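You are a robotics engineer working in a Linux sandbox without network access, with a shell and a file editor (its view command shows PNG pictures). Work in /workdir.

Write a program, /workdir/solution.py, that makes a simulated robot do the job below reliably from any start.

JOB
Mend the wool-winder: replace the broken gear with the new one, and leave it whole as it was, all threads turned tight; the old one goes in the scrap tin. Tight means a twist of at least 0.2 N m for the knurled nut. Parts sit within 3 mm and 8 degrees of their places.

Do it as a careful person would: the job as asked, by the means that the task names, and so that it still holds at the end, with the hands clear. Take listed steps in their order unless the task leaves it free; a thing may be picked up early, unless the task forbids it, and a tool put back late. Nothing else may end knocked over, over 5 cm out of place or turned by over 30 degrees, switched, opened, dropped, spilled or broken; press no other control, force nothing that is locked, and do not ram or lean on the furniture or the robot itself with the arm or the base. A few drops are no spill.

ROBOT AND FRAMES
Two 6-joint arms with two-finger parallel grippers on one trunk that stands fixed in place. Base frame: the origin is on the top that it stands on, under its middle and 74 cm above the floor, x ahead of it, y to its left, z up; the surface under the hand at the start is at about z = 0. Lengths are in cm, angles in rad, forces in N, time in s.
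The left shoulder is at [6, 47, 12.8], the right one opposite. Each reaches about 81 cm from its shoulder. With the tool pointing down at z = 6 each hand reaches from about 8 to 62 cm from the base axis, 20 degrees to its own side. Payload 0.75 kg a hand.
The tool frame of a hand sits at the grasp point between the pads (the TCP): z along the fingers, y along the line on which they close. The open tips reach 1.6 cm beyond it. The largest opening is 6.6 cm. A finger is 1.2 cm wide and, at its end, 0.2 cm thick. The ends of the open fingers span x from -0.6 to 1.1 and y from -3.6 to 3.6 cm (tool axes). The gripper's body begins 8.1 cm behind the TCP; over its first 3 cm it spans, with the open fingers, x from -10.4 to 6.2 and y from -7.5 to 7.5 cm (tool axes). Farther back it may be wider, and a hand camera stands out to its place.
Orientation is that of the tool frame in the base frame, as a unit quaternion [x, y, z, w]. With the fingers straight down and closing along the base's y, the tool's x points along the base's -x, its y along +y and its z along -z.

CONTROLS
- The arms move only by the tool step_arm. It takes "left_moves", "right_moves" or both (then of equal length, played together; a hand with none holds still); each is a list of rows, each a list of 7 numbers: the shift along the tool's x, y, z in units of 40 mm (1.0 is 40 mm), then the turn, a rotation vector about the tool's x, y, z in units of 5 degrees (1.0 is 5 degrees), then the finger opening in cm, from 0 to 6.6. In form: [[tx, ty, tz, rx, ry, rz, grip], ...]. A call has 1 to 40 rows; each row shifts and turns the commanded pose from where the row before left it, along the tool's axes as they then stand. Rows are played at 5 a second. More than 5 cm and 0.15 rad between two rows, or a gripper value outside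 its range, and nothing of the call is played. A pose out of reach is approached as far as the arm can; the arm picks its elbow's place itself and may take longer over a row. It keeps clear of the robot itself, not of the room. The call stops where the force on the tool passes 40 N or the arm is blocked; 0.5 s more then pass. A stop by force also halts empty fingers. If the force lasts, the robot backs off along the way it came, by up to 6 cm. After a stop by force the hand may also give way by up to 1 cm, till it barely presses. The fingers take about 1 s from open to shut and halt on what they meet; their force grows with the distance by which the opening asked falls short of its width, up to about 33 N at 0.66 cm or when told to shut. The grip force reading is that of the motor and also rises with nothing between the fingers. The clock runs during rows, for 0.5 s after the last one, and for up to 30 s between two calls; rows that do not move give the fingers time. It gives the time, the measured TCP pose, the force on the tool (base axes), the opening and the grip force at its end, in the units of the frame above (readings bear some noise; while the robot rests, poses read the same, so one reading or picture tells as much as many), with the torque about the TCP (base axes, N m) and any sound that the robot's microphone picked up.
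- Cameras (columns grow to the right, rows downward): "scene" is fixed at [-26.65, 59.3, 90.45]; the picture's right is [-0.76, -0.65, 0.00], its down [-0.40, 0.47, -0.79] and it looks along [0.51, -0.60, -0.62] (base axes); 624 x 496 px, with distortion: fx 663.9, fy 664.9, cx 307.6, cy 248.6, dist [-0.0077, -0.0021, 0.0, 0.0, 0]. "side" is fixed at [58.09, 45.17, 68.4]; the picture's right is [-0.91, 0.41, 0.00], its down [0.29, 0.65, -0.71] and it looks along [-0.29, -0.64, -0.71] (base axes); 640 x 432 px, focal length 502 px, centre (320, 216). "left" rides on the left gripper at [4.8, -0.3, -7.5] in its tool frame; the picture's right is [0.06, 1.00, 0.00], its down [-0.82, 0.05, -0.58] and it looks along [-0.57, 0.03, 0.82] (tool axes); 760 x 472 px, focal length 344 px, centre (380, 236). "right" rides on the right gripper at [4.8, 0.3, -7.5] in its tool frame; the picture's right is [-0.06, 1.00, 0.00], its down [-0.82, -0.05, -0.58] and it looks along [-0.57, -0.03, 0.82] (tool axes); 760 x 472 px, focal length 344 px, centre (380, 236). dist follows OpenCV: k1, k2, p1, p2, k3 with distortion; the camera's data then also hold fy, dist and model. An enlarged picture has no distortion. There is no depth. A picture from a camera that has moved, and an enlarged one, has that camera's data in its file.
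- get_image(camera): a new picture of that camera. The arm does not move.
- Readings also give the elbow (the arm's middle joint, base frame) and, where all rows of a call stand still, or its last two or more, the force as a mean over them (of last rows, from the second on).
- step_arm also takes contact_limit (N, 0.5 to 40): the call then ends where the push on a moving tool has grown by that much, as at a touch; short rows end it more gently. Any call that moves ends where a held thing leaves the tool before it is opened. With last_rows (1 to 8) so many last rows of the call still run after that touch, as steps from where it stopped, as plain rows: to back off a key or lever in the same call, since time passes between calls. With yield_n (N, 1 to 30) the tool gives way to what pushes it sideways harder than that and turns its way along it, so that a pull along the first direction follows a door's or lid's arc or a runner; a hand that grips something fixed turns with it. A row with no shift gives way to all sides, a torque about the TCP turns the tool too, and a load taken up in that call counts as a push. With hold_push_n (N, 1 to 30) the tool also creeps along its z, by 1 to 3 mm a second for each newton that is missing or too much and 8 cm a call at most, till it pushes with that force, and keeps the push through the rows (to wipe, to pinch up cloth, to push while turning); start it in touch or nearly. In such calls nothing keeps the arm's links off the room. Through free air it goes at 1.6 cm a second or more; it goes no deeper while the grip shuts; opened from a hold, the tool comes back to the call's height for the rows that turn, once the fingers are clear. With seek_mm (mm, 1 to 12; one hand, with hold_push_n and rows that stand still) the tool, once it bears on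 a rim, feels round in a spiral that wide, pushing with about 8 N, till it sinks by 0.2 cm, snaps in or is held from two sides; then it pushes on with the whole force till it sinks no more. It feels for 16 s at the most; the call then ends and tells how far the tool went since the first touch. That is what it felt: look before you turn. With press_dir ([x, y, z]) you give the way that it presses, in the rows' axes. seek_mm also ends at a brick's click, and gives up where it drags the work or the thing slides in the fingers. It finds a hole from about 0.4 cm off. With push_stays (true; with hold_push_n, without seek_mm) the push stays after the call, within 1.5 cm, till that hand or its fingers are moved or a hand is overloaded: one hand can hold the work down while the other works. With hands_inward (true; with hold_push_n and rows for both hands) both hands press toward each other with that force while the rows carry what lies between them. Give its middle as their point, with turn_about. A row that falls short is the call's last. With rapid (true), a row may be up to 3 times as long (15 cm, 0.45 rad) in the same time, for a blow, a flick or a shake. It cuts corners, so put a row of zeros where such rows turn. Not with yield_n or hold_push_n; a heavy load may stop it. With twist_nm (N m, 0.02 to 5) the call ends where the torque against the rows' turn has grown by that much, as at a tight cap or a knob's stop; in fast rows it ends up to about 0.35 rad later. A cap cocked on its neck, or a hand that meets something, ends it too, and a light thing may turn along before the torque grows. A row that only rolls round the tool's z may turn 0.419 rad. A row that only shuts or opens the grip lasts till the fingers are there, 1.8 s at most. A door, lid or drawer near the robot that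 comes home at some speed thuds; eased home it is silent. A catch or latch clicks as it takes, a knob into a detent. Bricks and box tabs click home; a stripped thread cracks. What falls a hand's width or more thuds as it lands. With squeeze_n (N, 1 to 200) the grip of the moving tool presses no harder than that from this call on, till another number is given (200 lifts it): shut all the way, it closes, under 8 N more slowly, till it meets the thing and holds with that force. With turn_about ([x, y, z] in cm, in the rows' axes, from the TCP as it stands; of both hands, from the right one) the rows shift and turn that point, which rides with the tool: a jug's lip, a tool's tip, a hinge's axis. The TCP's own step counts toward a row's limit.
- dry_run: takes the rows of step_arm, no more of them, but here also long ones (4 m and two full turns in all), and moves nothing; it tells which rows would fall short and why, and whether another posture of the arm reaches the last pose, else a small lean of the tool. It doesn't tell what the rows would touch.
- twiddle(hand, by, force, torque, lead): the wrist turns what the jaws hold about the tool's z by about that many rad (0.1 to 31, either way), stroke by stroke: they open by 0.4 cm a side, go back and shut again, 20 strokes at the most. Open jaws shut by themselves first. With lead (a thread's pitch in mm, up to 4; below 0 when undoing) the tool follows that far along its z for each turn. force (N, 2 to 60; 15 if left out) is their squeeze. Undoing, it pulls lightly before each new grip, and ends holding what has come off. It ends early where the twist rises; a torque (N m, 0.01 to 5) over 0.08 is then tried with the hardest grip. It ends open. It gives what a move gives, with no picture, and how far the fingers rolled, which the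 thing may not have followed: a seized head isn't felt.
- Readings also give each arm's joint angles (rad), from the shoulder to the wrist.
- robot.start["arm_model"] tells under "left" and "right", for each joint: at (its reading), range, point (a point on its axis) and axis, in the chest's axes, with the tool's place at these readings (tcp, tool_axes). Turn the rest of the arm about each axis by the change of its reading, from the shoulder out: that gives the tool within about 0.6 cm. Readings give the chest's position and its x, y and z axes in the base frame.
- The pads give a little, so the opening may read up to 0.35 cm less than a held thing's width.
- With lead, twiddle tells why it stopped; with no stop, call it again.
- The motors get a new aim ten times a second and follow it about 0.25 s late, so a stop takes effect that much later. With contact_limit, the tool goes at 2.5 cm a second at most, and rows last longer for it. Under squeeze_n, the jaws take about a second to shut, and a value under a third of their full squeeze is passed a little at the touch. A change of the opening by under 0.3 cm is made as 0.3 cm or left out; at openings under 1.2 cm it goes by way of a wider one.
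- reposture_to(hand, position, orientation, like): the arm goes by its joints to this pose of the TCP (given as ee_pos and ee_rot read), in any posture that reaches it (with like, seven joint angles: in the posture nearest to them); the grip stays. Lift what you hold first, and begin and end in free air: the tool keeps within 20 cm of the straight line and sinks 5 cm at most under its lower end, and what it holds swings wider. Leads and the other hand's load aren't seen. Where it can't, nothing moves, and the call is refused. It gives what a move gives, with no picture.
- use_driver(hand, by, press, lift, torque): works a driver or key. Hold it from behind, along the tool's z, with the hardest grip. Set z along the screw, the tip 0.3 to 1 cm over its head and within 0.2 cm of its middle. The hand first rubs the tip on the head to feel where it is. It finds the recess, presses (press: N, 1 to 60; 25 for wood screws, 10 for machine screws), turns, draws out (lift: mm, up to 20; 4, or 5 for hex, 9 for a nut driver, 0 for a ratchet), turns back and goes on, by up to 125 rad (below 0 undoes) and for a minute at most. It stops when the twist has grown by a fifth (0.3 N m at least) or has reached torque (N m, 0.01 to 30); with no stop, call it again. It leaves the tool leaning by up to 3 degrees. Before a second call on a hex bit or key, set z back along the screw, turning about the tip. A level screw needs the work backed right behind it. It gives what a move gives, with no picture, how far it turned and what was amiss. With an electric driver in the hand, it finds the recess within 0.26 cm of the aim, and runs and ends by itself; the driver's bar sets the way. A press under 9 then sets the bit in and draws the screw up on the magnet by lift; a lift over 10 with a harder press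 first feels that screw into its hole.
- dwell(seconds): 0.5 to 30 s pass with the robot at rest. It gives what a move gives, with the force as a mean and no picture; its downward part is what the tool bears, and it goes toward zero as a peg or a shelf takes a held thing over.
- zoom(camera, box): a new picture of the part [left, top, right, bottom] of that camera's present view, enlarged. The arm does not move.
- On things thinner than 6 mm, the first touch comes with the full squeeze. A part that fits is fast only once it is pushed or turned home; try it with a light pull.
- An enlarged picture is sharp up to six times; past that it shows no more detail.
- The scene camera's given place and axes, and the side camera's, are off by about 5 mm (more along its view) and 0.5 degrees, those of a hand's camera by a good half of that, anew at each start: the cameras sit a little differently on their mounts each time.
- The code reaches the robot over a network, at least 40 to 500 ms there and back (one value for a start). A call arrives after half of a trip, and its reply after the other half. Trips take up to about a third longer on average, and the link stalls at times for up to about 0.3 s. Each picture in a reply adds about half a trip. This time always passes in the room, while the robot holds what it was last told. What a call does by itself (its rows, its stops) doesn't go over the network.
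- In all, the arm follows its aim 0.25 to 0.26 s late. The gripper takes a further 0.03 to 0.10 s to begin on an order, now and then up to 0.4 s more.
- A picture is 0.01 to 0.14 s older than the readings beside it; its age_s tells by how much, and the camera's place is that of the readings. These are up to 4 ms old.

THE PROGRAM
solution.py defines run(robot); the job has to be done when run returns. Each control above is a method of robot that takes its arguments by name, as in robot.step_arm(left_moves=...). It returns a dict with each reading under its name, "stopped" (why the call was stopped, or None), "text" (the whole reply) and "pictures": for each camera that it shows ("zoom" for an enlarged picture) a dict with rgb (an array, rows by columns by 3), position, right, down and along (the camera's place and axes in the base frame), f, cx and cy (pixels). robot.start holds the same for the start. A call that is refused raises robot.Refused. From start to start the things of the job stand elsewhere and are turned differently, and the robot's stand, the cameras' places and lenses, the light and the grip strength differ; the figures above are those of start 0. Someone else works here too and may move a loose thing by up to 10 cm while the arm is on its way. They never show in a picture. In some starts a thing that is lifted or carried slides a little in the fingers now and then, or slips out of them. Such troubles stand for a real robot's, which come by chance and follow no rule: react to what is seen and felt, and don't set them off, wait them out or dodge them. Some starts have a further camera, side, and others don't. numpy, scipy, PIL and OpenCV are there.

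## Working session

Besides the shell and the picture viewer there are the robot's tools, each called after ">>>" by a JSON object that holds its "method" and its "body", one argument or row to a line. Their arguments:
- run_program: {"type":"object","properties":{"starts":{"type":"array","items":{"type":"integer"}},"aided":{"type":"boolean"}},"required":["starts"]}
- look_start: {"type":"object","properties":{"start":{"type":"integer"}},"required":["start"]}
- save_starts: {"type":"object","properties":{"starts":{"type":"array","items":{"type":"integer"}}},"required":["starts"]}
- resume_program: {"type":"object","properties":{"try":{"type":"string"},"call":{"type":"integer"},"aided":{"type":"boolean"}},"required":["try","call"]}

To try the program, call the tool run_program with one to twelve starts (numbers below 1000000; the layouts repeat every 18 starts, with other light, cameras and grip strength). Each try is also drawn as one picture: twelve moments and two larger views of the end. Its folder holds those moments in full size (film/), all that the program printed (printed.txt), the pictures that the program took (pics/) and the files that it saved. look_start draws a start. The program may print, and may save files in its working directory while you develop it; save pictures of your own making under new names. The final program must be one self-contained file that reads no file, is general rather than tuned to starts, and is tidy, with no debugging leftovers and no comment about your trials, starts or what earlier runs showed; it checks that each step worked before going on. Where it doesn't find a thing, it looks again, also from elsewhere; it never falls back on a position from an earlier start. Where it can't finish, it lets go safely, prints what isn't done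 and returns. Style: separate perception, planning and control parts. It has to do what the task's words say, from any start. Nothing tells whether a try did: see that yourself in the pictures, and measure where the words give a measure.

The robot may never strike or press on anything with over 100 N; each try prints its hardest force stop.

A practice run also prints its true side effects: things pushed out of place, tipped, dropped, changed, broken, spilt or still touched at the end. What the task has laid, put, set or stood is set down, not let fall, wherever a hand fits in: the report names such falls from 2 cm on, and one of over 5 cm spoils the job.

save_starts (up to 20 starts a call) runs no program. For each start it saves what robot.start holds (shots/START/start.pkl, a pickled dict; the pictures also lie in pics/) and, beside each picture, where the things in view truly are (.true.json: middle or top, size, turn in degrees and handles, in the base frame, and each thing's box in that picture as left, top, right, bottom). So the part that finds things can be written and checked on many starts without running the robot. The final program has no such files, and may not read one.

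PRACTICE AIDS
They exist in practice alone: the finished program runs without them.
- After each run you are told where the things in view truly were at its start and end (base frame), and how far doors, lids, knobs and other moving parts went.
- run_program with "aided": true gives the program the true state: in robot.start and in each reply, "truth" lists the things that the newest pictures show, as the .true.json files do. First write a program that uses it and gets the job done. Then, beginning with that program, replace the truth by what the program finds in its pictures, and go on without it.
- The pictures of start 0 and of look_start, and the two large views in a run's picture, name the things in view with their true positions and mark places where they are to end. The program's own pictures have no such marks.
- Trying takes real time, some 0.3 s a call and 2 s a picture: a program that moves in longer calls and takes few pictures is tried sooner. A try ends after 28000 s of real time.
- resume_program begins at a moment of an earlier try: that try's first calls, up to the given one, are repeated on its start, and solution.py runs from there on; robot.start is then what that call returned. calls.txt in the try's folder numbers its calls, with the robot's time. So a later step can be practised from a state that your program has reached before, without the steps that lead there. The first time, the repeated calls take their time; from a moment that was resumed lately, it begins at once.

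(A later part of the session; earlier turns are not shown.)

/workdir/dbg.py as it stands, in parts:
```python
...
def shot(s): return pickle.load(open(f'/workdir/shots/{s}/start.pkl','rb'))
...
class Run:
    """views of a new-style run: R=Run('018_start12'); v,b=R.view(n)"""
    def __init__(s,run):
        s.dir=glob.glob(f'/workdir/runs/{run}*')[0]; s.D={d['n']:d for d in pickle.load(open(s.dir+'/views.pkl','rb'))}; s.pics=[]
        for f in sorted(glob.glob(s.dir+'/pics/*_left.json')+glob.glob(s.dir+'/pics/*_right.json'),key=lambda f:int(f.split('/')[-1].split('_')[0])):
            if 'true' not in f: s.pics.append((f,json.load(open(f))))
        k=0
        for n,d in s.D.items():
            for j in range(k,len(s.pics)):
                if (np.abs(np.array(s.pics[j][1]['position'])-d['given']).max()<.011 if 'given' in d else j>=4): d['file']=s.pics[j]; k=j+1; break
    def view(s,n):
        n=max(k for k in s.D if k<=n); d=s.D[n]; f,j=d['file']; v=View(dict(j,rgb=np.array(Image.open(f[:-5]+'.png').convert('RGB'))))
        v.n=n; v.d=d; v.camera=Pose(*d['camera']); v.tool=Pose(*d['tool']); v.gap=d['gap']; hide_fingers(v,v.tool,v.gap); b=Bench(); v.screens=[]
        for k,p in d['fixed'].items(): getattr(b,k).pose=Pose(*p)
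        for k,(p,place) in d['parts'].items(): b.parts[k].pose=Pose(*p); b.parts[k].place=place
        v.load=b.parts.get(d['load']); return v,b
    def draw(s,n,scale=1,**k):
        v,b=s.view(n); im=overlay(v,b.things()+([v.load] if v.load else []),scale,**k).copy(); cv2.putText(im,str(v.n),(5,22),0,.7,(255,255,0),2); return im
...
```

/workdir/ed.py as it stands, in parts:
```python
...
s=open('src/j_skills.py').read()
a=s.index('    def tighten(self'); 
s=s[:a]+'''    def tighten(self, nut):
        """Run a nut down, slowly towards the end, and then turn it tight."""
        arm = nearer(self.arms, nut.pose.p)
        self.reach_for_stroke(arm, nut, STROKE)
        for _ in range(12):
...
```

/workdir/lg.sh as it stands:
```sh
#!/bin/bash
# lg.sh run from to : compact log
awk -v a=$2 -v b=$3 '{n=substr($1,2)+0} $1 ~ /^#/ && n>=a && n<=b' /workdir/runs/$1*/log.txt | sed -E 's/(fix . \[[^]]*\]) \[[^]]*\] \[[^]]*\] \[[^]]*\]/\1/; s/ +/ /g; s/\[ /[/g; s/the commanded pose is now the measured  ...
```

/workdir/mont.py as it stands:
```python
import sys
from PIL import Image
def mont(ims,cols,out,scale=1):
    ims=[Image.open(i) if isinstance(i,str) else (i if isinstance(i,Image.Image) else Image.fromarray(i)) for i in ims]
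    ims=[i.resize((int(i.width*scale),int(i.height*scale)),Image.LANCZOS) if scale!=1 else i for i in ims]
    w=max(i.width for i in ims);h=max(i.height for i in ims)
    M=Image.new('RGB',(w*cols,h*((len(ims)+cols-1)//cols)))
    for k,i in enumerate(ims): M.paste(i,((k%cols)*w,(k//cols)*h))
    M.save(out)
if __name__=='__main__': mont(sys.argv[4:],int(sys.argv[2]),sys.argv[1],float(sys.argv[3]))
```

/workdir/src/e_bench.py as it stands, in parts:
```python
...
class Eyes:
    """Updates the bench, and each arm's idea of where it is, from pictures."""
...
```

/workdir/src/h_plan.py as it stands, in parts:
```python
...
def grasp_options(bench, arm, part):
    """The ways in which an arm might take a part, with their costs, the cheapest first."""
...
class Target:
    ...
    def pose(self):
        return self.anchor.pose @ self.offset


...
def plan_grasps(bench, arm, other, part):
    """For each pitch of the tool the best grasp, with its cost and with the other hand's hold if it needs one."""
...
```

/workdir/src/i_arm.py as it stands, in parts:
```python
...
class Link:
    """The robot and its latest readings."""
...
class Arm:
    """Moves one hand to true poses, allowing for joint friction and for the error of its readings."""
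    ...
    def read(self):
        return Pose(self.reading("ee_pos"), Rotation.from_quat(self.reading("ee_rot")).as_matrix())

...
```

```bash
cd /workdir
grep -E "take bridge|locate bridge" runs/027_start7/log.txt | sed -E 's/ +/ /g' | cut -c1-170; ./lg.sh 027_start7 565 573 170 | head -12; echo; ./lg.sh 027_start1 150 190 150 | grep -v settle; echo; ./lg.sh 027_start1 420 445 150 | grep -v settle
```

```text
#389 take bridge from seat right pitch 0 -> board [ 47.88 -41.49 0.73]
#432 locate bridge True [1.00/305] [ 47.89 -41.45 0.62] est-true [ 0. -0.17 -0.29] true_in_W [26.78 18.96 1.3 ] yaw -86/-86 tilt 1/0
#565 travel r [31.61 -11.88 18.23] top 18.2 miss [0.07 -0.08 -1.31] t 718.0
#565 RECOVER () {'set_down': False}
#565 == checkpoint recover time 718.0 cpu 36 mem 178
#567 travel r [31.74 -11.66 23.75] top 23.8 miss [0.18 -0.23 0.39] t 720.3
#567 RECOVER () {'set_down': True}
#567 == checkpoint recover time 720.3 cpu 36 mem 178
#569 travel r [31.98 -11.52 31.04] top 31.0 miss [0.22 -0.01 0.35] t 722.6
#569 RECOVER () {'set_down': False}
#569 == checkpoint recover time 722.6 cpu 36 mem 178
#571 travel r [32.18 -11.17 38.58] top 38.6 miss [0.89 0.85 -1.13] t 725.0
#571 RECOVER () {'set_down': True}
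#571 == checkpoint recover time 725.0 cpu 36 mem 178

#154 fix l [0.94/431 0.92/286 0.96/142] 
#154 on_seat crank True [0.97/95] h 0.05 est-true [-0.12 -0.01 0.04] true_in_W [-9. 0. 8.5] yaw 0/0 tilt 0/0
#158 slide l -2.51 True 4 moved [0.04 0.02 -2.61] push 0 F [3.9 -10.7 2.8] gap 4.33
#159 fix l [0.96/367 0.96/259 0.96/108] 
#159 on_seat crank True [1.00/100] h 0.05 est-true [-0.13 -0.01 0.04] true_in_W [-9. 0. 8.5] yaw 0/0 tilt 0/0
#160 grip 0.0 2.48 33.1 [1.1 -5. 2.3]
#160 pull_off
#161 travel r [28.58 -20.34 12.41] top 23.3 miss [0.16 -0.27 1.08] t 209.6
#162 fix r [0.92/309 0.90/210 0.96/95] 
#166 fix r [0.89/241 0.87/179 0.95/62] 
#167 fix r [0.89/241 0.87/180 0.94/61] 
#169 fix r [0.85/192 0.86/194 0.87/197 0.85/193 0.83/135 0.89/57] 
#172 push r -6.0 [-0. 0. 0.01] [0.6 -1.7 12.8]
#173 push r -10.0 [0. 0. -0.01] [-2. -0.9 15.9]
#174 push r -14.0 [0. 0.01 -0.01] [2.6 0.3 20.8]
#175 push r -18.0 [-0. 0. 0.] [-0.4 2.5 21.6]
#176 push r -20.0 [-0. -0. -0.01] [1.2 2.1 25.9]
#176 slide r -2.50 False 7 moved [0.04 0.07 -0.06] push 20 F [1.2 2.1 25.9] gap 0.0
#180 push l 6.0 [0.01 -0.01 0.01] [-10.4 24.9 -18.2]
#181 push l 8.0 [0. -0.01 -0.01] [-12.9 28.7 -20.9]
#181 slide l 1.60 False 5 moved [0. 0.05 0.29] push 8 F [-12.9 28.7 -20.9] gap 2.48
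#184 travel r [28.74 -19.79 11.93] top 11.9 miss [-0.28 -0.07 -0.36] t 233.6
#184 TROUBLE in pull_off the crank does not come off []
#184 RECOVER () {'set_down': False}
#184 == checkpoint recover time 233.6 cpu 17 mem 178
#186 travel r [28.54 -23.47 17.14] top 17.1 miss [-0.22 -0.11 -0.32] t 235.8
#188 grip 3.48 3.48 0.0 [5. -11.9 2.5]
#190 travel l [28.3 -8.61 14.95] top 15.0 miss [-0.02 -0.02 -2.58] t 240.1
#190 take crank from seat left pitch 23 -> board [29.13 10.05 0.94]
#151 slide l 3.10 True 2 moved [-0.02 0.02 3.05] push 0 F [1.5 -3. -4.9] gap 3.35
#152 locate turntable True [1.00/64] [25.37 17.16 1.01] est-true [-0.1 0.28 0.1 ] true_in_W [-23.29 0.78 2.9 ] yaw -136/-137 tilt 0/0
#152 == checkpoint ('turntable', 'board') time 164.9 cpu 18 mem 178
#152 STEP ('crank', 'board')
#152 take crank from seat left pitch 23 -> board [32.79 13.25 0.94]
#153 travel l [24.85 1.46 12.04] top 13.9 miss [0.17 -0.01 0.55] t 177.1
#154 fix l [0.96/473 0.95/323 0.97/151] 
#154 on_seat crank True [0.97/97] h 0.07 est-true [-0.01 0.04 0.06] true_in_W [-9.1 -0.03 8.5 ] yaw -0/0 tilt 0/0
#156 fix l [0.96/439 0.95/297 0.95/140] 
#156 on_seat crank True [1.00/97] h 0.08 est-true [-0.01 0.04 0.07] true_in_W [-9.1 -0.03 8.5 ] yaw -0/0 tilt 0/0
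#159 slide l -2.17 True 3 moved [0.08 0.1 -2.18] push 0 F [3.4 -3.7 3.9] gap 4.36
#160 fix l [0.97/382 0.95/263 0.99/118] 
#160 on_seat crank True [0.97/98] h 0.07 est-true [-0.01 0.04 0.06] true_in_W [-9.1 -0.03 8.5 ] yaw -0/0 tilt 0/0
#161 grip 0.0 2.5 32.9 [4. -3.6 4.8]
#161 pull_off
#162 travel r [25.18 -7.98 12.41] top 22.9 miss [0.01 -0.48 0.22] t 188.8
#163 fix r [0.90/327 0.89/217 0.97/112] 
#165 fix r [0.88/248 0.88/188 0.91/60] 
#166 fix r [0.88/242 0.88/186 0.89/57] 
#168 fix r [0.87/197 0.89/211 0.87/201 0.86/140 0.88/58] 
#171 push r -6.0 [0.01 -0. -0.01] [-1.8 -5.8 13.5]
#172 push r -10.0 [0.01 -0.01 -0. ] [-0.7 -1.3 15.9]
#173 push r -14.0 [0.01 -0.01 -0.02] [0.3 -3. 22.5]
#174 push r -16.0 [0.01 0.01 0.01] [1. 2.2 23.2]
#175 push r -18.0 [-0. -0. -0.01] [1.4 2.9 24.9]
#176 push r -20.0 [-0. 0. 0.01] [-0.9 2.1 25.9]
#176 slide r -2.50 False 8 moved [0.21 0.24 -0.01] push 20 F [-0.9 2.1 25.9] gap 0.0
#180 push l 5.0480590992605485 [-0.01 -0.01 0. ] [0.5 -0.9 -10.8]
#181 push l 9.048059099260549 [-0.01 -0.03 0.02] [4.2 -6. -12.5]
#182 push l 13.048059099260549 [0. -0. 0.] [2. -0.2 -16.8]
#183 !! step_arm {} | None | heard: pop
#183 push l 17.04805909926055 [0.42 -1.09 2.25] [0.5 0.4 -6.2]
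#183 slide l 1.60 True 7 moved [0.37 -1.11 2.56] push 17 F [0.5 0.4 -6.2] gap 2.5
#185 travel r [25.13 -7.18 11.86] top 11.9 miss [0.25 0.43 -0.6 ] t 208.4
#185 slide l 0.00 True 0 moved [0. 0. 0.] push 17 F [2. -2.5 -5.2] gap 2.5
#186 load [0.95/82] hold [-0.01 -0. 1.83] d [0.17 -0. -0.15] gap 2.5
#187 travel r [30. -40. 23.] top 23.0 miss [-0.03 0.07 -0.29] t 214.1
#187 put crank board
#188 travel l [32.97 13.94 4.62] top 11.6 miss [0.21 -0.19 1.2 ] t 216.2
#189 load [0.94/81] hold [-0.01 0.02 1.82] d [0.18 0.02 -0.16] gap 2.5
#151 grip 3.3499999999999996 3.34 0.0 [1.3 -0.2 -4.9]
#153 slide r 3.10 True 2 moved [0.17 0.05 3.45] push 0 F [-0.6 -0.7 -7.5] gap 3.34
#154 locate turntable True [0.98/91] [32.49 -43.27 0.93] est-true [-0.09 -0.22 0.01] true_in_W [39.24 2.21 2.9 ] yaw 92/92 tilt 0/0
#154 == checkpoint ('turntable', 'board') time 167.4 cpu 19 mem 179
#154 STEP ('crank', 'board')
#154 take crank from seat left pitch 23 -> board [37.45 14.57 0.8 ]
#155 travel r [30. -40. 23.] top 23.0 miss [-0.14 -0.11 -0.2 ] t 178.7
#156 travel l [32.66 3.1 12.26] top 23.5 miss [0.01 0.2 1.21] t 182.3
#157 fix l [0.96/717 0.94/440 0.96/272] 
#157 on_seat crank True [0.91/59] h -0.02 est-true [-0.03 0.02 -0.02] true_in_W [-9.11 -0.04 8.5 ] yaw 1/1 tilt 0/0
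#160 fix l [0.94/684 0.94/440 0.94/243] 
#160 on_seat crank True [0.87/62] h -0.04 est-true [-0.05 0.02 -0.04] true_in_W [-9.11 -0.04 8.5 ] yaw 0/1 tilt 0/0
#167 fix l [0.95/681 0.95/441 0.94/239] 
#167 on_seat crank True [0.87/61] h -0.05 est-true [-0.05 0.02 -0.05] true_in_W [-9.11 -0.04 8.5 ] yaw 0/1 tilt 0/0
#170 slide l -2.41 True 3 moved [-0.09 -0.06 -2.42] push 0 F [-4.3 4.7 0.7] gap 4.34
#171 fix l [0.92/595 0.92/409 0.94/188] 
#171 on_seat crank True [0.71/57 0.68/55 0.39/31 0.33/27 0.13/9] h -0.06 est-true [-0.04 0.01 -0.06] true_in_W [-9.11 -0.04 8.5 ] yaw 0/1 tilt 0/0
#173 grip 0.0 2.5 33.3 [-2.2 3.5 0.1]
#173 pull_off
#174 travel r [37.14 -6.13 11.47] top 22.8 miss [-0.1 -0.15 0.82] t 199.2
#175 fix r [0.97/374 0.95/233 0.99/142] 
#177 fix r [0.98/319 0.98/191 0.98/128] 
#178 fix r [0.99/319 0.98/190 0.98/128] 
#180 fix r [0.96/241 0.96/143 0.98/100] 
#184 push r -6.0 [-0. -0.01 -0.01] [-7.6 -7.9 11.1]
#185 push r -10.0 [0. 0. 0.] [-9.4 -8.6 15.1]
#186 push r -14.0 [0. -0.01 -0. ] [-3.7 -5.5 19.8]
#187 push r -18.0 [-0.01 -0.01 -0. ] [0.9 -3. 24.9]
#188 push r -20.0 [0. 0. 0.] [0.8 -2.8 27.5]
#188 slide r -2.50 False 8 moved [-0.07 -0.1 -0.38] push 20 F [0.8 -2.8 27.5] gap 0.0
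#151 slide l 3.10 True 2 moved [-0.06 -0.02 3.35] push 0 F [1.1 -1.7 -5.8] gap 3.35
#152 locate turntable True [1.00/70] [23.08 22.1 1.02] est-true [0.01 -0.13 0.09] true_in_W [-22.09 -0.54 2.9 ] yaw -133/-133 tilt 0/0
#152 == checkpoint ('turntable', 'board') time 176.6 cpu 22 mem 178
#152 STEP ('crank', 'board')
#152 take crank from seat left pitch 23 -> board [38.18 14.24 0.95]
#153 travel l [23.24 7.16 12.28] top 13.6 miss [0.01 -0. 1.3 ] t 188.3
#154 fix l [0.97/700 0.97/428 0.98/273] 
#154 on_seat crank True [1.00/51] h -0.01 est-true [-0.04 -0.06 -0.03] true_in_W [-9.1 0.03 8.5 ] yaw 1/-0 tilt 0/0
#156 fix l [0.95/680 0.94/420 0.97/260] 
#156 on_seat crank True [0.84/54] h -0.02 est-true [-0.05 -0.07 -0.03] true_in_W [-9.1 0.03 8.5 ] yaw 1/-0 tilt 0/0
#159 fix l [0.95/672 0.94/421 0.97/255] 
#159 on_seat crank True [0.86/55] h -0.04 est-true [-0.04 -0.07 -0.05] true_in_W [-9.1 0.03 8.5 ] yaw 1/-0 tilt 0/0
#162 slide l -2.41 True 3 moved [-0.05 0. -2.5 ] push 0 F [-2.1 2.8 1.8] gap 4.36
#163 fix l [0.92/574 0.90/387 0.97/184] 
#163 on_seat crank True [0.76/54 0.76/54 0.46/32 0.27/15 0.07/4] h -0.05 est-true [-0.05 -0.04 -0.06] true_in_W [-9.1 0.03 8.5 ] yaw 0/-0 tilt 0/0
#164 grip 0.0 2.48 33.4 [-0.4 3.3 7.1]
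#164 pull_off
#165 travel r [18.03 -1.67 11.48] top 23.2 miss [0.14 -0.08 0.74] t 200.1
#166 fix r [0.96/339 0.93/200 0.99/137] 
#171 fix r [0.89/248 0.92/150 0.86/98] 
#172 fix r [0.90/248 0.91/148 0.87/97] 
#176 fix r [0.91/192 0.93/115 0.89/78] 
#180 push r -6.0 [0.07 0.08 -0.01] [0.6 -7.3 9.9]
#181 push r -10.0 [0.03 0.03 -0. ] [-2.1 -1.4 16.6]
#182 push r -14.0 [0.01 0. -0.01] [0. -0.7 16.8]
#183 push r -18.0 [-0.01 0.01 -0. ] [-3.3 -3.6 24.9]
#184 push r -20.0 [0. -0. -0.01] [-0.1 -1.4 22.9]
#185 push r -22.0 [-0. 0. -0.01] [-1.5 -2.8 26.1]
#185 slide r -2.50 False 9 moved [-0.03 0.08 -0.54] push 22 F [-1.5 -2.8 26.1] gap 0.0
#189 push l 6.0 [-0.01 -0.02 -0.01] [1.3 -3.9 -15.1]
#190 push l 10.0 [0. 0. 0.] [-2.2 4.3 -20.2]
#150 grip 3.3499999999999996 3.35 0.1 [3.3 -6.4 -0.2]
#152 slide l 3.10 True 2 moved [0.04 -0.04 3.1 ] push 0 F [0.1 0. -5.5] gap 3.35
#153 locate turntable True [1.00/63] [29.22 15.19 0.95] est-true [-0.14 0.33 0.02] true_in_W [-21.8 -2.97 2.9 ] yaw 171/171 tilt 0/0
#153 == checkpoint ('turntable', 'board') time 202.0 cpu 19 mem 180
#153 STEP ('crank', 'board')
#153 take crank from seat left pitch 23 -> board [26.57 23.36 0.93]
#154 travel l [33.29 1.32 12.04] top 14.0 miss [-0.13 -0.1 0.9 ] t 216.5
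#155 fix l [0.96/475 0.95/318 0.96/157] 
#155 on_seat crank True [0.97/98] h 0.06 est-true [-0.07 0.01 0.05] true_in_W [-9.04 -0.01 8.5 ] yaw 0/0 tilt 0/0
#157 fix l [0.95/437 0.95/293 0.97/143] 
#157 on_seat crank True [0.96/94] h 0.07 est-true [-0.07 0.01 0.06] true_in_W [-9.04 -0.01 8.5 ] yaw 0/0 tilt 0/0
#161 slide l -2.41 True 4 moved [-0.04 0.05 -2.58] push 2 F [0.5 -0.1 3. ] gap 4.37
#162 fix l [0.97/382 0.97/266 0.97/115] 
#162 on_seat crank True [1.00/101] h 0.08 est-true [-0.07 0.01 0.07] true_in_W [-9.04 -0.01 8.5 ] yaw 0/0 tilt 0/0
#163 grip 0.0 2.5 33.3 [-3.3 5.1 1.4]
#163 pull_off
#164 travel r [34.25 -8.08 12.41] top 22.9 miss [-0.15 -0.24 0.69] t 230.9
#165 fix r [0.92/331 0.88/216 0.99/117] 
#167 fix r [0.91/259 0.88/193 0.97/65] 
#168 fix r [0.90/258 0.89/195 0.97/66] 
#170 fix r [0.86/205 0.86/151 0.87/55] 
#174 push r -6.0 [0. 0.01 -0.01] [-2.9 -2.1 11.6]
#175 push r -10.0 [0. 0. -0.01] [-4.8 -3.9 14.4]
#176 push r -14.0 [-0. -0.01 -0.01] [-2.6 -1.6 18.2]
#177 push r -18.0 [-0. -0. -0.] [-4.5 -2.3 18.8]
#178 push r -20.0 [-0. -0. -0.01] [-4.6 -2.1 21.7]
#179 push r -22.0 [0. -0. -0.] [-5.6 -3.1 25.2]
#179 slide r -2.50 False 9 moved [0.09 0.06 -0.33] push 22 F [-5.6 -3.1 25.2] gap 0.0
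#183 push l 5.566639990903834 [0.04 0.03 0.06] [-4.6 5.9 -19.3]
#184 !! step_arm {} | None | heard: pop
#184 push l 9.566639990903834 [0.28 -0.43 0.84] [0.8 0.1 -5.3]
#184 slide l 1.60 True 5 moved [0.3 -0.4 1.16] push 10 F [0.8 0.1 -5.3] gap 2.5
#186 travel r [34.28 -7.38 11.9 ] top 11.9 miss [-0.04 0.34 -0.61] t 254.3
#187 slide l 0.76 True 1 moved [-0.07 0.01 0.68] push 0 F [7.1 -10.7 -2.8] gap 2.5
#188 load [1.00/84] hold [0.03 -0. 1.71] d [0.1 -0. -0.09] gap 2.5
#189 travel r [30. -40. 23.] top 23.0 miss [0.14 0.25 0.16] t 261.4
#189 put crank board
#190 travel l [27.2 23.68 4.48] top 11.6 miss [0.09 -0.29 1.27] t 264.4
#151 grip 3.3499999999999996 3.35 0.1 [7.4 -8.1 -0.2]
#155 slide l 3.10 True 4 moved [-0. -0.01 3.3 ] push 2 F [5.1 -3.8 -3.7] gap 3.35
#156 locate turntable True [1.00/65] [34.87 15.67 0.94] est-true [-0.06 -0.15 0.06] true_in_W [-25.57 0.23 2.9 ] yaw -128/-128 tilt 1/0
#156 == checkpoint ('turntable', 'board') time 181.6 cpu 20 mem 181
#156 STEP ('crank', 'board')
#156 take crank from seat left pitch 11 -> board [29.01 21.91 0.86]
#157 travel l [32.31 -2.17 12.02] top 14.1 miss [0.04 -0.01 1.35] t 194.1
#158 fix l [0.94/430 0.94/310 0.95/121] 
#158 on_seat crank True [0.94/109] h 0.07 est-true [-0.02 -0.06 0.08] true_in_W [-9.09 0.06 8.5 ] yaw -0/-0 tilt 0/0
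#160 fix l [0.96/401 0.95/295 0.98/106] 
#160 on_seat crank True [0.98/113] h 0.08 est-true [-0.02 -0.06 0.09] true_in_W [-9.09 0.06 8.5 ] yaw -0/-0 tilt 0/0
#164 slide l -2.44 True 4 moved [0.06 0.15 -2.41] push 0 F [2.6 -5.2 3.8] gap 4.34
#165 fix l [0.95/358 0.93/263 0.98/94] 
#165 on_seat crank True [0.92/110] h 0.08 est-true [-0.02 -0.06 0.09] true_in_W [-9.09 0.06 8.5 ] yaw -0/-0 tilt 0/0
#166 grip 0.0 2.51 33.4 [3.5 -5.9 3.6]
#166 pull_off
#167 travel r [25.53 -11.27 10.44] top 23.0 miss [0.08 -0.41 0.67] t 207.0
#168 fix r [0.91/341 0.85/199 1.00/146] 
#170 fix r [0.89/258 0.87/145 0.90/112] 
#171 fix r [0.87/251 0.88/145 0.85/106] 
#173 fix r [0.76/154 0.56/113 0.64/129 0.75/153 0.86/97 0.66/59] 
#177 push r -6.0 [0.01 0.02 -0.02] [-2.1 -4.1 12.3]
#178 push r -10.0 [-0. 0.01 -0.01] [1.1 -4.2 16.7]
#179 push r -14.0 [-0. -0. -0.01] [-2.1 -6.1 21.1]
#180 push r -16.0 [0.01 0.05 -0. ] [-4.3 -6.3 24.7]
#181 push r -18.0 [0. 0.01 -0.01] [-5.2 -6.8 27.1]
#182 push r -20.0 [0.04 0.05 -0.01] [-6.6 -7.4 31.7]
#182 slide r -2.50 False 9 moved [0.1 0.36 -0.46] push 20 F [-6.6 -7.4 31.7] gap 0.0
#186 push l 6.0 [0. -0. -0.] [-2. 5.3 -14.7]
#187 !! step_arm {} | None | heard: pop
#187 push l 10.0 [0.22 -0.56 1.46] [0.4 -0.6 -5.2]
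#187 slide l 1.60 True 5 moved [0.25 -0.55 1.74] push 10 F [0.4 -0.6 -5.2] gap 2.48
#189 travel r [26.43 -10.4 9.91] top 9.9 miss [0.29 0.22 -0.23] t 228.1
#189 slide l 0.03 True 0 moved [0. 0. 0.] push 10 F [-0.4 -0.6 -6.8] gap 2.48
#190 load [0.98/93] hold [0.22 -0.02 1.93] d [0.05 -0.02 -0.05] gap 2.48

#420 travel r [28.53 -18.45 8.29] top 8.8 miss [0.16 -0.16 -0.07] t 573.6
#421 fix r [0.99/642 0.98/394 1.00/250] 
#421 on_seat bridge True [1.00/250] h -0.01 est-true [0.02 -0.01 -0.01] true_in_W [0.1 -0. 4.6] yaw -0/-0 tilt 0/0
#424 fix r [0.98/614 0.97/374 1.00/236] 
#424 on_seat bridge True [1.00/238] h -0.01 est-true [0.03 -0.01 -0.01] true_in_W [0.1 -0. 4.6] yaw -0/-0 tilt 0/0
#426 slide r -1.27 True 2 moved [-0.07 0.01 -1.31] push 0 F [2.1 4. 3.6] gap 4.96
#427 fix r [0.97/596 0.96/360 1.00/237] 
#427 on_seat bridge True [1.00/237] h -0.02 est-true [0.01 -0.01 -0.02] true_in_W [0.1 -0. 4.6] yaw -0/-0 tilt 0/0
#429 grip 0.0 3.11 33.0 [-1.1 -0.6 0.7]
#436 !! step_arm {} | stopped in row 1 (right hand): the held thing left the tool;  | 
#436 TROUBLE in nudge stopped in row 1 (right hand): the held thing left the tool;  []
#436 RECOVER () {'set_down': False}
#436 == checkpoint recover time 589.3 cpu 27 mem 178
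#438 travel r [28.46 -18.54 16.63] top 16.6 miss [-0.12 -0.1 -0.59] t 591.5
#438 take bridge from seat right pitch 0 -> board [36.19 -47.59 0.8 ]
#439 travel r [28.53 -18.44 8.3 ] top 16.0 miss [0.16 0.12 1.11] t 594.3
#440 fix r [0.92/582 0.95/368 1.00/246] 
#440 on_seat bridge True [1.00/246] h 0.03 est-true [0.03 -0.07 0.03] true_in_W [0.1 0.1 4.6] yaw -0/-0 tilt 0/0
#444 fix r [0.97/596 0.95/368 1.00/233] 
#444 on_seat bridge True [1.00/233] h 0.00 est-true [0.02 -0.05 0. ] true_in_W [0.1 0.1 4.6] yaw -0/-0 tilt 0/0
#421 slide l -1.69 True 3 moved [0.01 0.17 -1.88] push 0 F [3.8 -9.3 3.3] gap 6.55
#422 fix l [0.93/390] 
#422 on_seat broken gear True [0.82/63] h -0.01 est-true [0.04 -0.15 -0.01] true_in_W [-1.1 0.13 3.3 ] yaw -11/11 tilt 0/0
#425 grip 0.0 4.75 17.6 [-1.7 5.1 -0.5]
#431 slide l 5.79 True 6 moved [0.49 -1.16 5.85] push 0 F [-6.8 17.9 -4.1] gap 4.75
#432 load [0.91/72] hold [0.18 -0.25 1.77] d [-0.1 -0.25 -0.04] gap 4.75
#432 put broken gear tin
#433 travel l [44.56 17.85 12.08] top 12.1 miss [-0.17 -0.12 -0.93] t 528.9
#434 load [0.90/71] hold [0.18 -0.24 1.78] d [-0.1 -0.24 -0.03] gap 4.75
#434 locate tin True [0.97/70] [44.4 17.93 0.75] est-true [0.21 0.21 -0.15] true_in_W [-23.73 19.9 2.3 ] yaw -1/-2 tilt 0/0
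#435 travel l [44.71 17.94 6.13] top 11.2 miss [-0. 0.07 1.53] t 530.2
#436 load [0.91/72] hold [0.17 -0.24 1.78] d [-0.11 -0.24 -0.03] gap 4.75
#424 fix l [0.90/430] 
#424 on_seat broken gear True [0.90/69] h -0.03 est-true [-0.04 -0.08 -0.04] true_in_W [-1. 0.07 3.3 ] yaw -11/11 tilt 0/0
#428 slide l -1.63 True 4 moved [0.05 0.03 -1.84] push 2 F [-2.1 3.7 2.2] gap 6.59
#429 fix l [0.88/379] 
#429 on_seat broken gear True [0.92/71] h -0.04 est-true [-0.04 -0.09 -0.04] true_in_W [-1. 0.07 3.3 ] yaw -11/11 tilt 0/0
#432 grip 0.0 4.75 19.3 [4.8 -10.5 3.4]
#439 slide l 5.83 True 7 moved [0.33 -0.68 5.93] push 0 F [-8.3 15.8 -4.3] gap 4.75
#440 load [0.90/72] hold [0.36 -0.24 1.78] d [-0.03 -0.24 -0.06] gap 4.75
#440 put broken gear tin
#441 travel l [47.77 6.88 12. ] top 12.0 miss [-0.03 0.11 0.3 ] t 524.0
#442 load [0.93/74] hold [0.36 -0.24 1.78] d [-0.03 -0.24 -0.06] gap 4.75
#442 locate tin True [1.00/79] [47.58 6.72 0.72] est-true [-0.17 -0.13 -0.17] true_in_W [-11.34 14.88 2.3 ] yaw 1/1 tilt 0/0
#443 travel l [47.99 6.64 6.11] top 12.3 miss [0.18 0.08 0.61] t 525.5
#444 load [0.89/71] hold [0.36 -0.24 1.78] d [-0.03 -0.24 -0.06] gap 4.75
#420 slide r 1.40 True 1 moved [0.01 0.13 1.82] push 0 F [-0.9 -0.9 -7.5] gap 4.41
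#421 locate bridge True [1.00/295] [33.97 -25.53 0.87] est-true [-0.24 0.18 0.01] true_in_W [25.37 11.64 1.3 ] yaw -88/-87 tilt 1/0
#421 == checkpoint ('bridge', 'board') time 515.2 cpu 39 mem 178
#421 STEP ('broken gear', 'tin')
#421 take broken gear from seat left pitch 0 -> tin [42.13 24.76 1.41]
#422 travel r [30. -40. 23.] top 23.0 miss [-0.13 0.27 -0.49] t 517.8
#423 travel l [23.02 0.74 7.41] top 22.7 miss [0.02 0.33 0.72] t 521.8
#424 fix l [0.96/498] 
#424 on_seat broken gear True [0.88/68] h 0.03 est-true [0.04 -0.08 0.02] true_in_W [-1.1 0.07 3.3 ] yaw 11/11 tilt 0/0
#427 fix l [0.93/449] 
#427 on_seat broken gear True [0.87/67] h 0.04 est-true [0.04 -0.07 0.04] true_in_W [-1.1 0.07 3.3 ] yaw 11/11 tilt 0/0
#431 fix l [0.94/449] 
#431 on_seat broken gear True [0.88/68] h 0.04 est-true [0.04 -0.07 0.04] true_in_W [-1.1 0.07 3.3 ] yaw 11/11 tilt 0/0
#433 slide l -1.52 True 2 moved [0.07 0.09 -1.53] push 0 F [2.5 -5.2 2.7] gap 6.61
#434 fix l [0.94/403] 
#434 on_seat broken gear True [0.86/66] h 0.03 est-true [0.05 -0.07 0.02] true_in_W [-1.1 0.07 3.3 ] yaw 11/11 tilt 0/0
#435 grip 0.0 4.75 16.7 [-1.4 3.1 1.8]
#438 push l 6.0 [0. -0.08 0.3 ] [-1.5 2. -7.2]
#439 push l 5.017833924827652 [0.01 0. 0.17] [-3.2 10. -8. ]
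#440 push l 5.017833924827652 [-0.01 0. 0.28] [-3.8 12.8 -6.1]
#441 push l 4.188827197761462 [0.01 -0.03 0.13] [-1.8 6.9 -8. ]
#442 push l 6.188827197761462 [0. 0. 0.01] [-0.6 3.1 -7.6]
#443 push l 8.188827197761462 [0. 0. 0.14] [-1.3 2.8 -8.4]
#444 push l 10.188827197761462 [-0.02 0.03 0.3 ] [-0.9 4.9 -8.3]
#445 push l 9.174362974317882 [0.02 -0.07 0.59] [0.3 0.5 -6.4]
#422 push l 4.407583793056473 [0. -0.01 0.38] [-8.9 15. -5.4]
#428 slide l 5.77 True 11 moved [0.23 -0.19 5.84] push 0 F [-7.3 13.5 -5.5] gap 4.76
#429 load [0.90/72] hold [0.52 -0.25 2.07] d [-0.06 -0.25 0.07] gap 4.76
#429 put broken gear tin
#430 travel l [45.48 16.98 12.46] top 12.5 miss [0.01 -0.2 -0.75] t 609.2
#431 load [0.89/71] hold [0.52 -0.24 2.07] d [-0.05 -0.24 0.07] gap 4.76
#431 locate tin True [1.00/65] [45.85 16.83 0.73] est-true [0.17 0.15 -0.2 ] true_in_W [-22.03 13.94 2.3 ] yaw -9/-9 tilt 0/0
#432 travel l [46.07 16.91 6.46] top 11.7 miss [0.08 -0.3 1.45] t 610.9
#433 load [0.93/74] hold [0.52 -0.25 2.07] d [-0.06 -0.25 0.07] gap 4.76
#426 slide l 5.95 True 9 moved [0.12 -0.05 6.53] push 0 F [-5.7 12.2 -5.2] gap 4.74
#427 load [0.88/71] hold [0.36 -0.24 1.78] d [-0.13 -0.24 -0.15] gap 4.74
#427 put broken gear tin
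#428 travel l [48.01 14.15 12.09] top 12.1 miss [0.01 -0.4 -0.88] t 555.9
#429 load [0.88/70] hold [0.38 -0.24 1.77] d [-0.12 -0.24 -0.16] gap 4.74
#429 locate tin True [0.97/63] [48.54 14.04 0.62] est-true [-0. -0.1 -0.26] true_in_W [-25.87 13.94 2.3 ] yaw 5/5 tilt 0/0
#430 travel l [48.72 14.17 6.04] top 11.2 miss [0.11 -0.33 1.34] t 557.4
#431 load [0.86/69] hold [0.38 -0.24 1.77] d [-0.12 -0.24 -0.16] gap 4.74
#442 slide l -4.21 False 10 moved [0.06 0.03 -2.68] push 4 F [-8.8 6.9 7.3] gap 4.74
#442 release
#444 grip 5.75 5.74 0.0 [-0.8 0.6 -2.1]
#445 slide l 1.70 True 1 moved [-0.14 0. 1.68] push 0 F [3.7 -1.7 -4.9] gap 5.74
```

```bash
cd /workdir && sed -i 's#/workdir/runs/$1\*/log.txt#$(ls -d /workdir/runs/$1 /workdir/runs/$1_* 2>/dev/null | head -1)/log.txt#' lg.sh && sed -i "s#s.dir=glob.glob(f'/workdir/runs/{run}\*')\[0\]#s.dir=sorted(glob.glob(f'/workdir/runs/{run}*'))[0]#" dbg.py && rm -rf src_bak_027 && cp -r src src_bak_027
cat > /tmp/a.py <<'E'
exec(open('/workdir/dbg.py').read())
R=Run('027_start7'); v,b=R.view(560)
class FR:
    def __init__(s,n): s.start=shot(n)
link=Link(FR(7)); arms=[Arm(link,'left'),Arm(link,'right')]; p=b.parts['bridge']; b.parts['new gear'].place='seat'
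for z in (p.pose.p[2],.9):
    p.pose.p[2]=z; print(z,len(grasp_options(b,arms[1],p)),len(plan_grasps(b,arms[1],arms[0],p)))
ims=[]
for run,ns in (('027_start8',(204,206)),('027_start14',(380,)),('027_start1',(658,))):
    R=Run(run)
    for n in ns: ims.append(R.draw(n))
mont(ims,2,'/workdir/v/a.png',.8)
E
python3 /tmp/a.py
```

```text
0.6164656594928817 6 0
0.9 6 5
```

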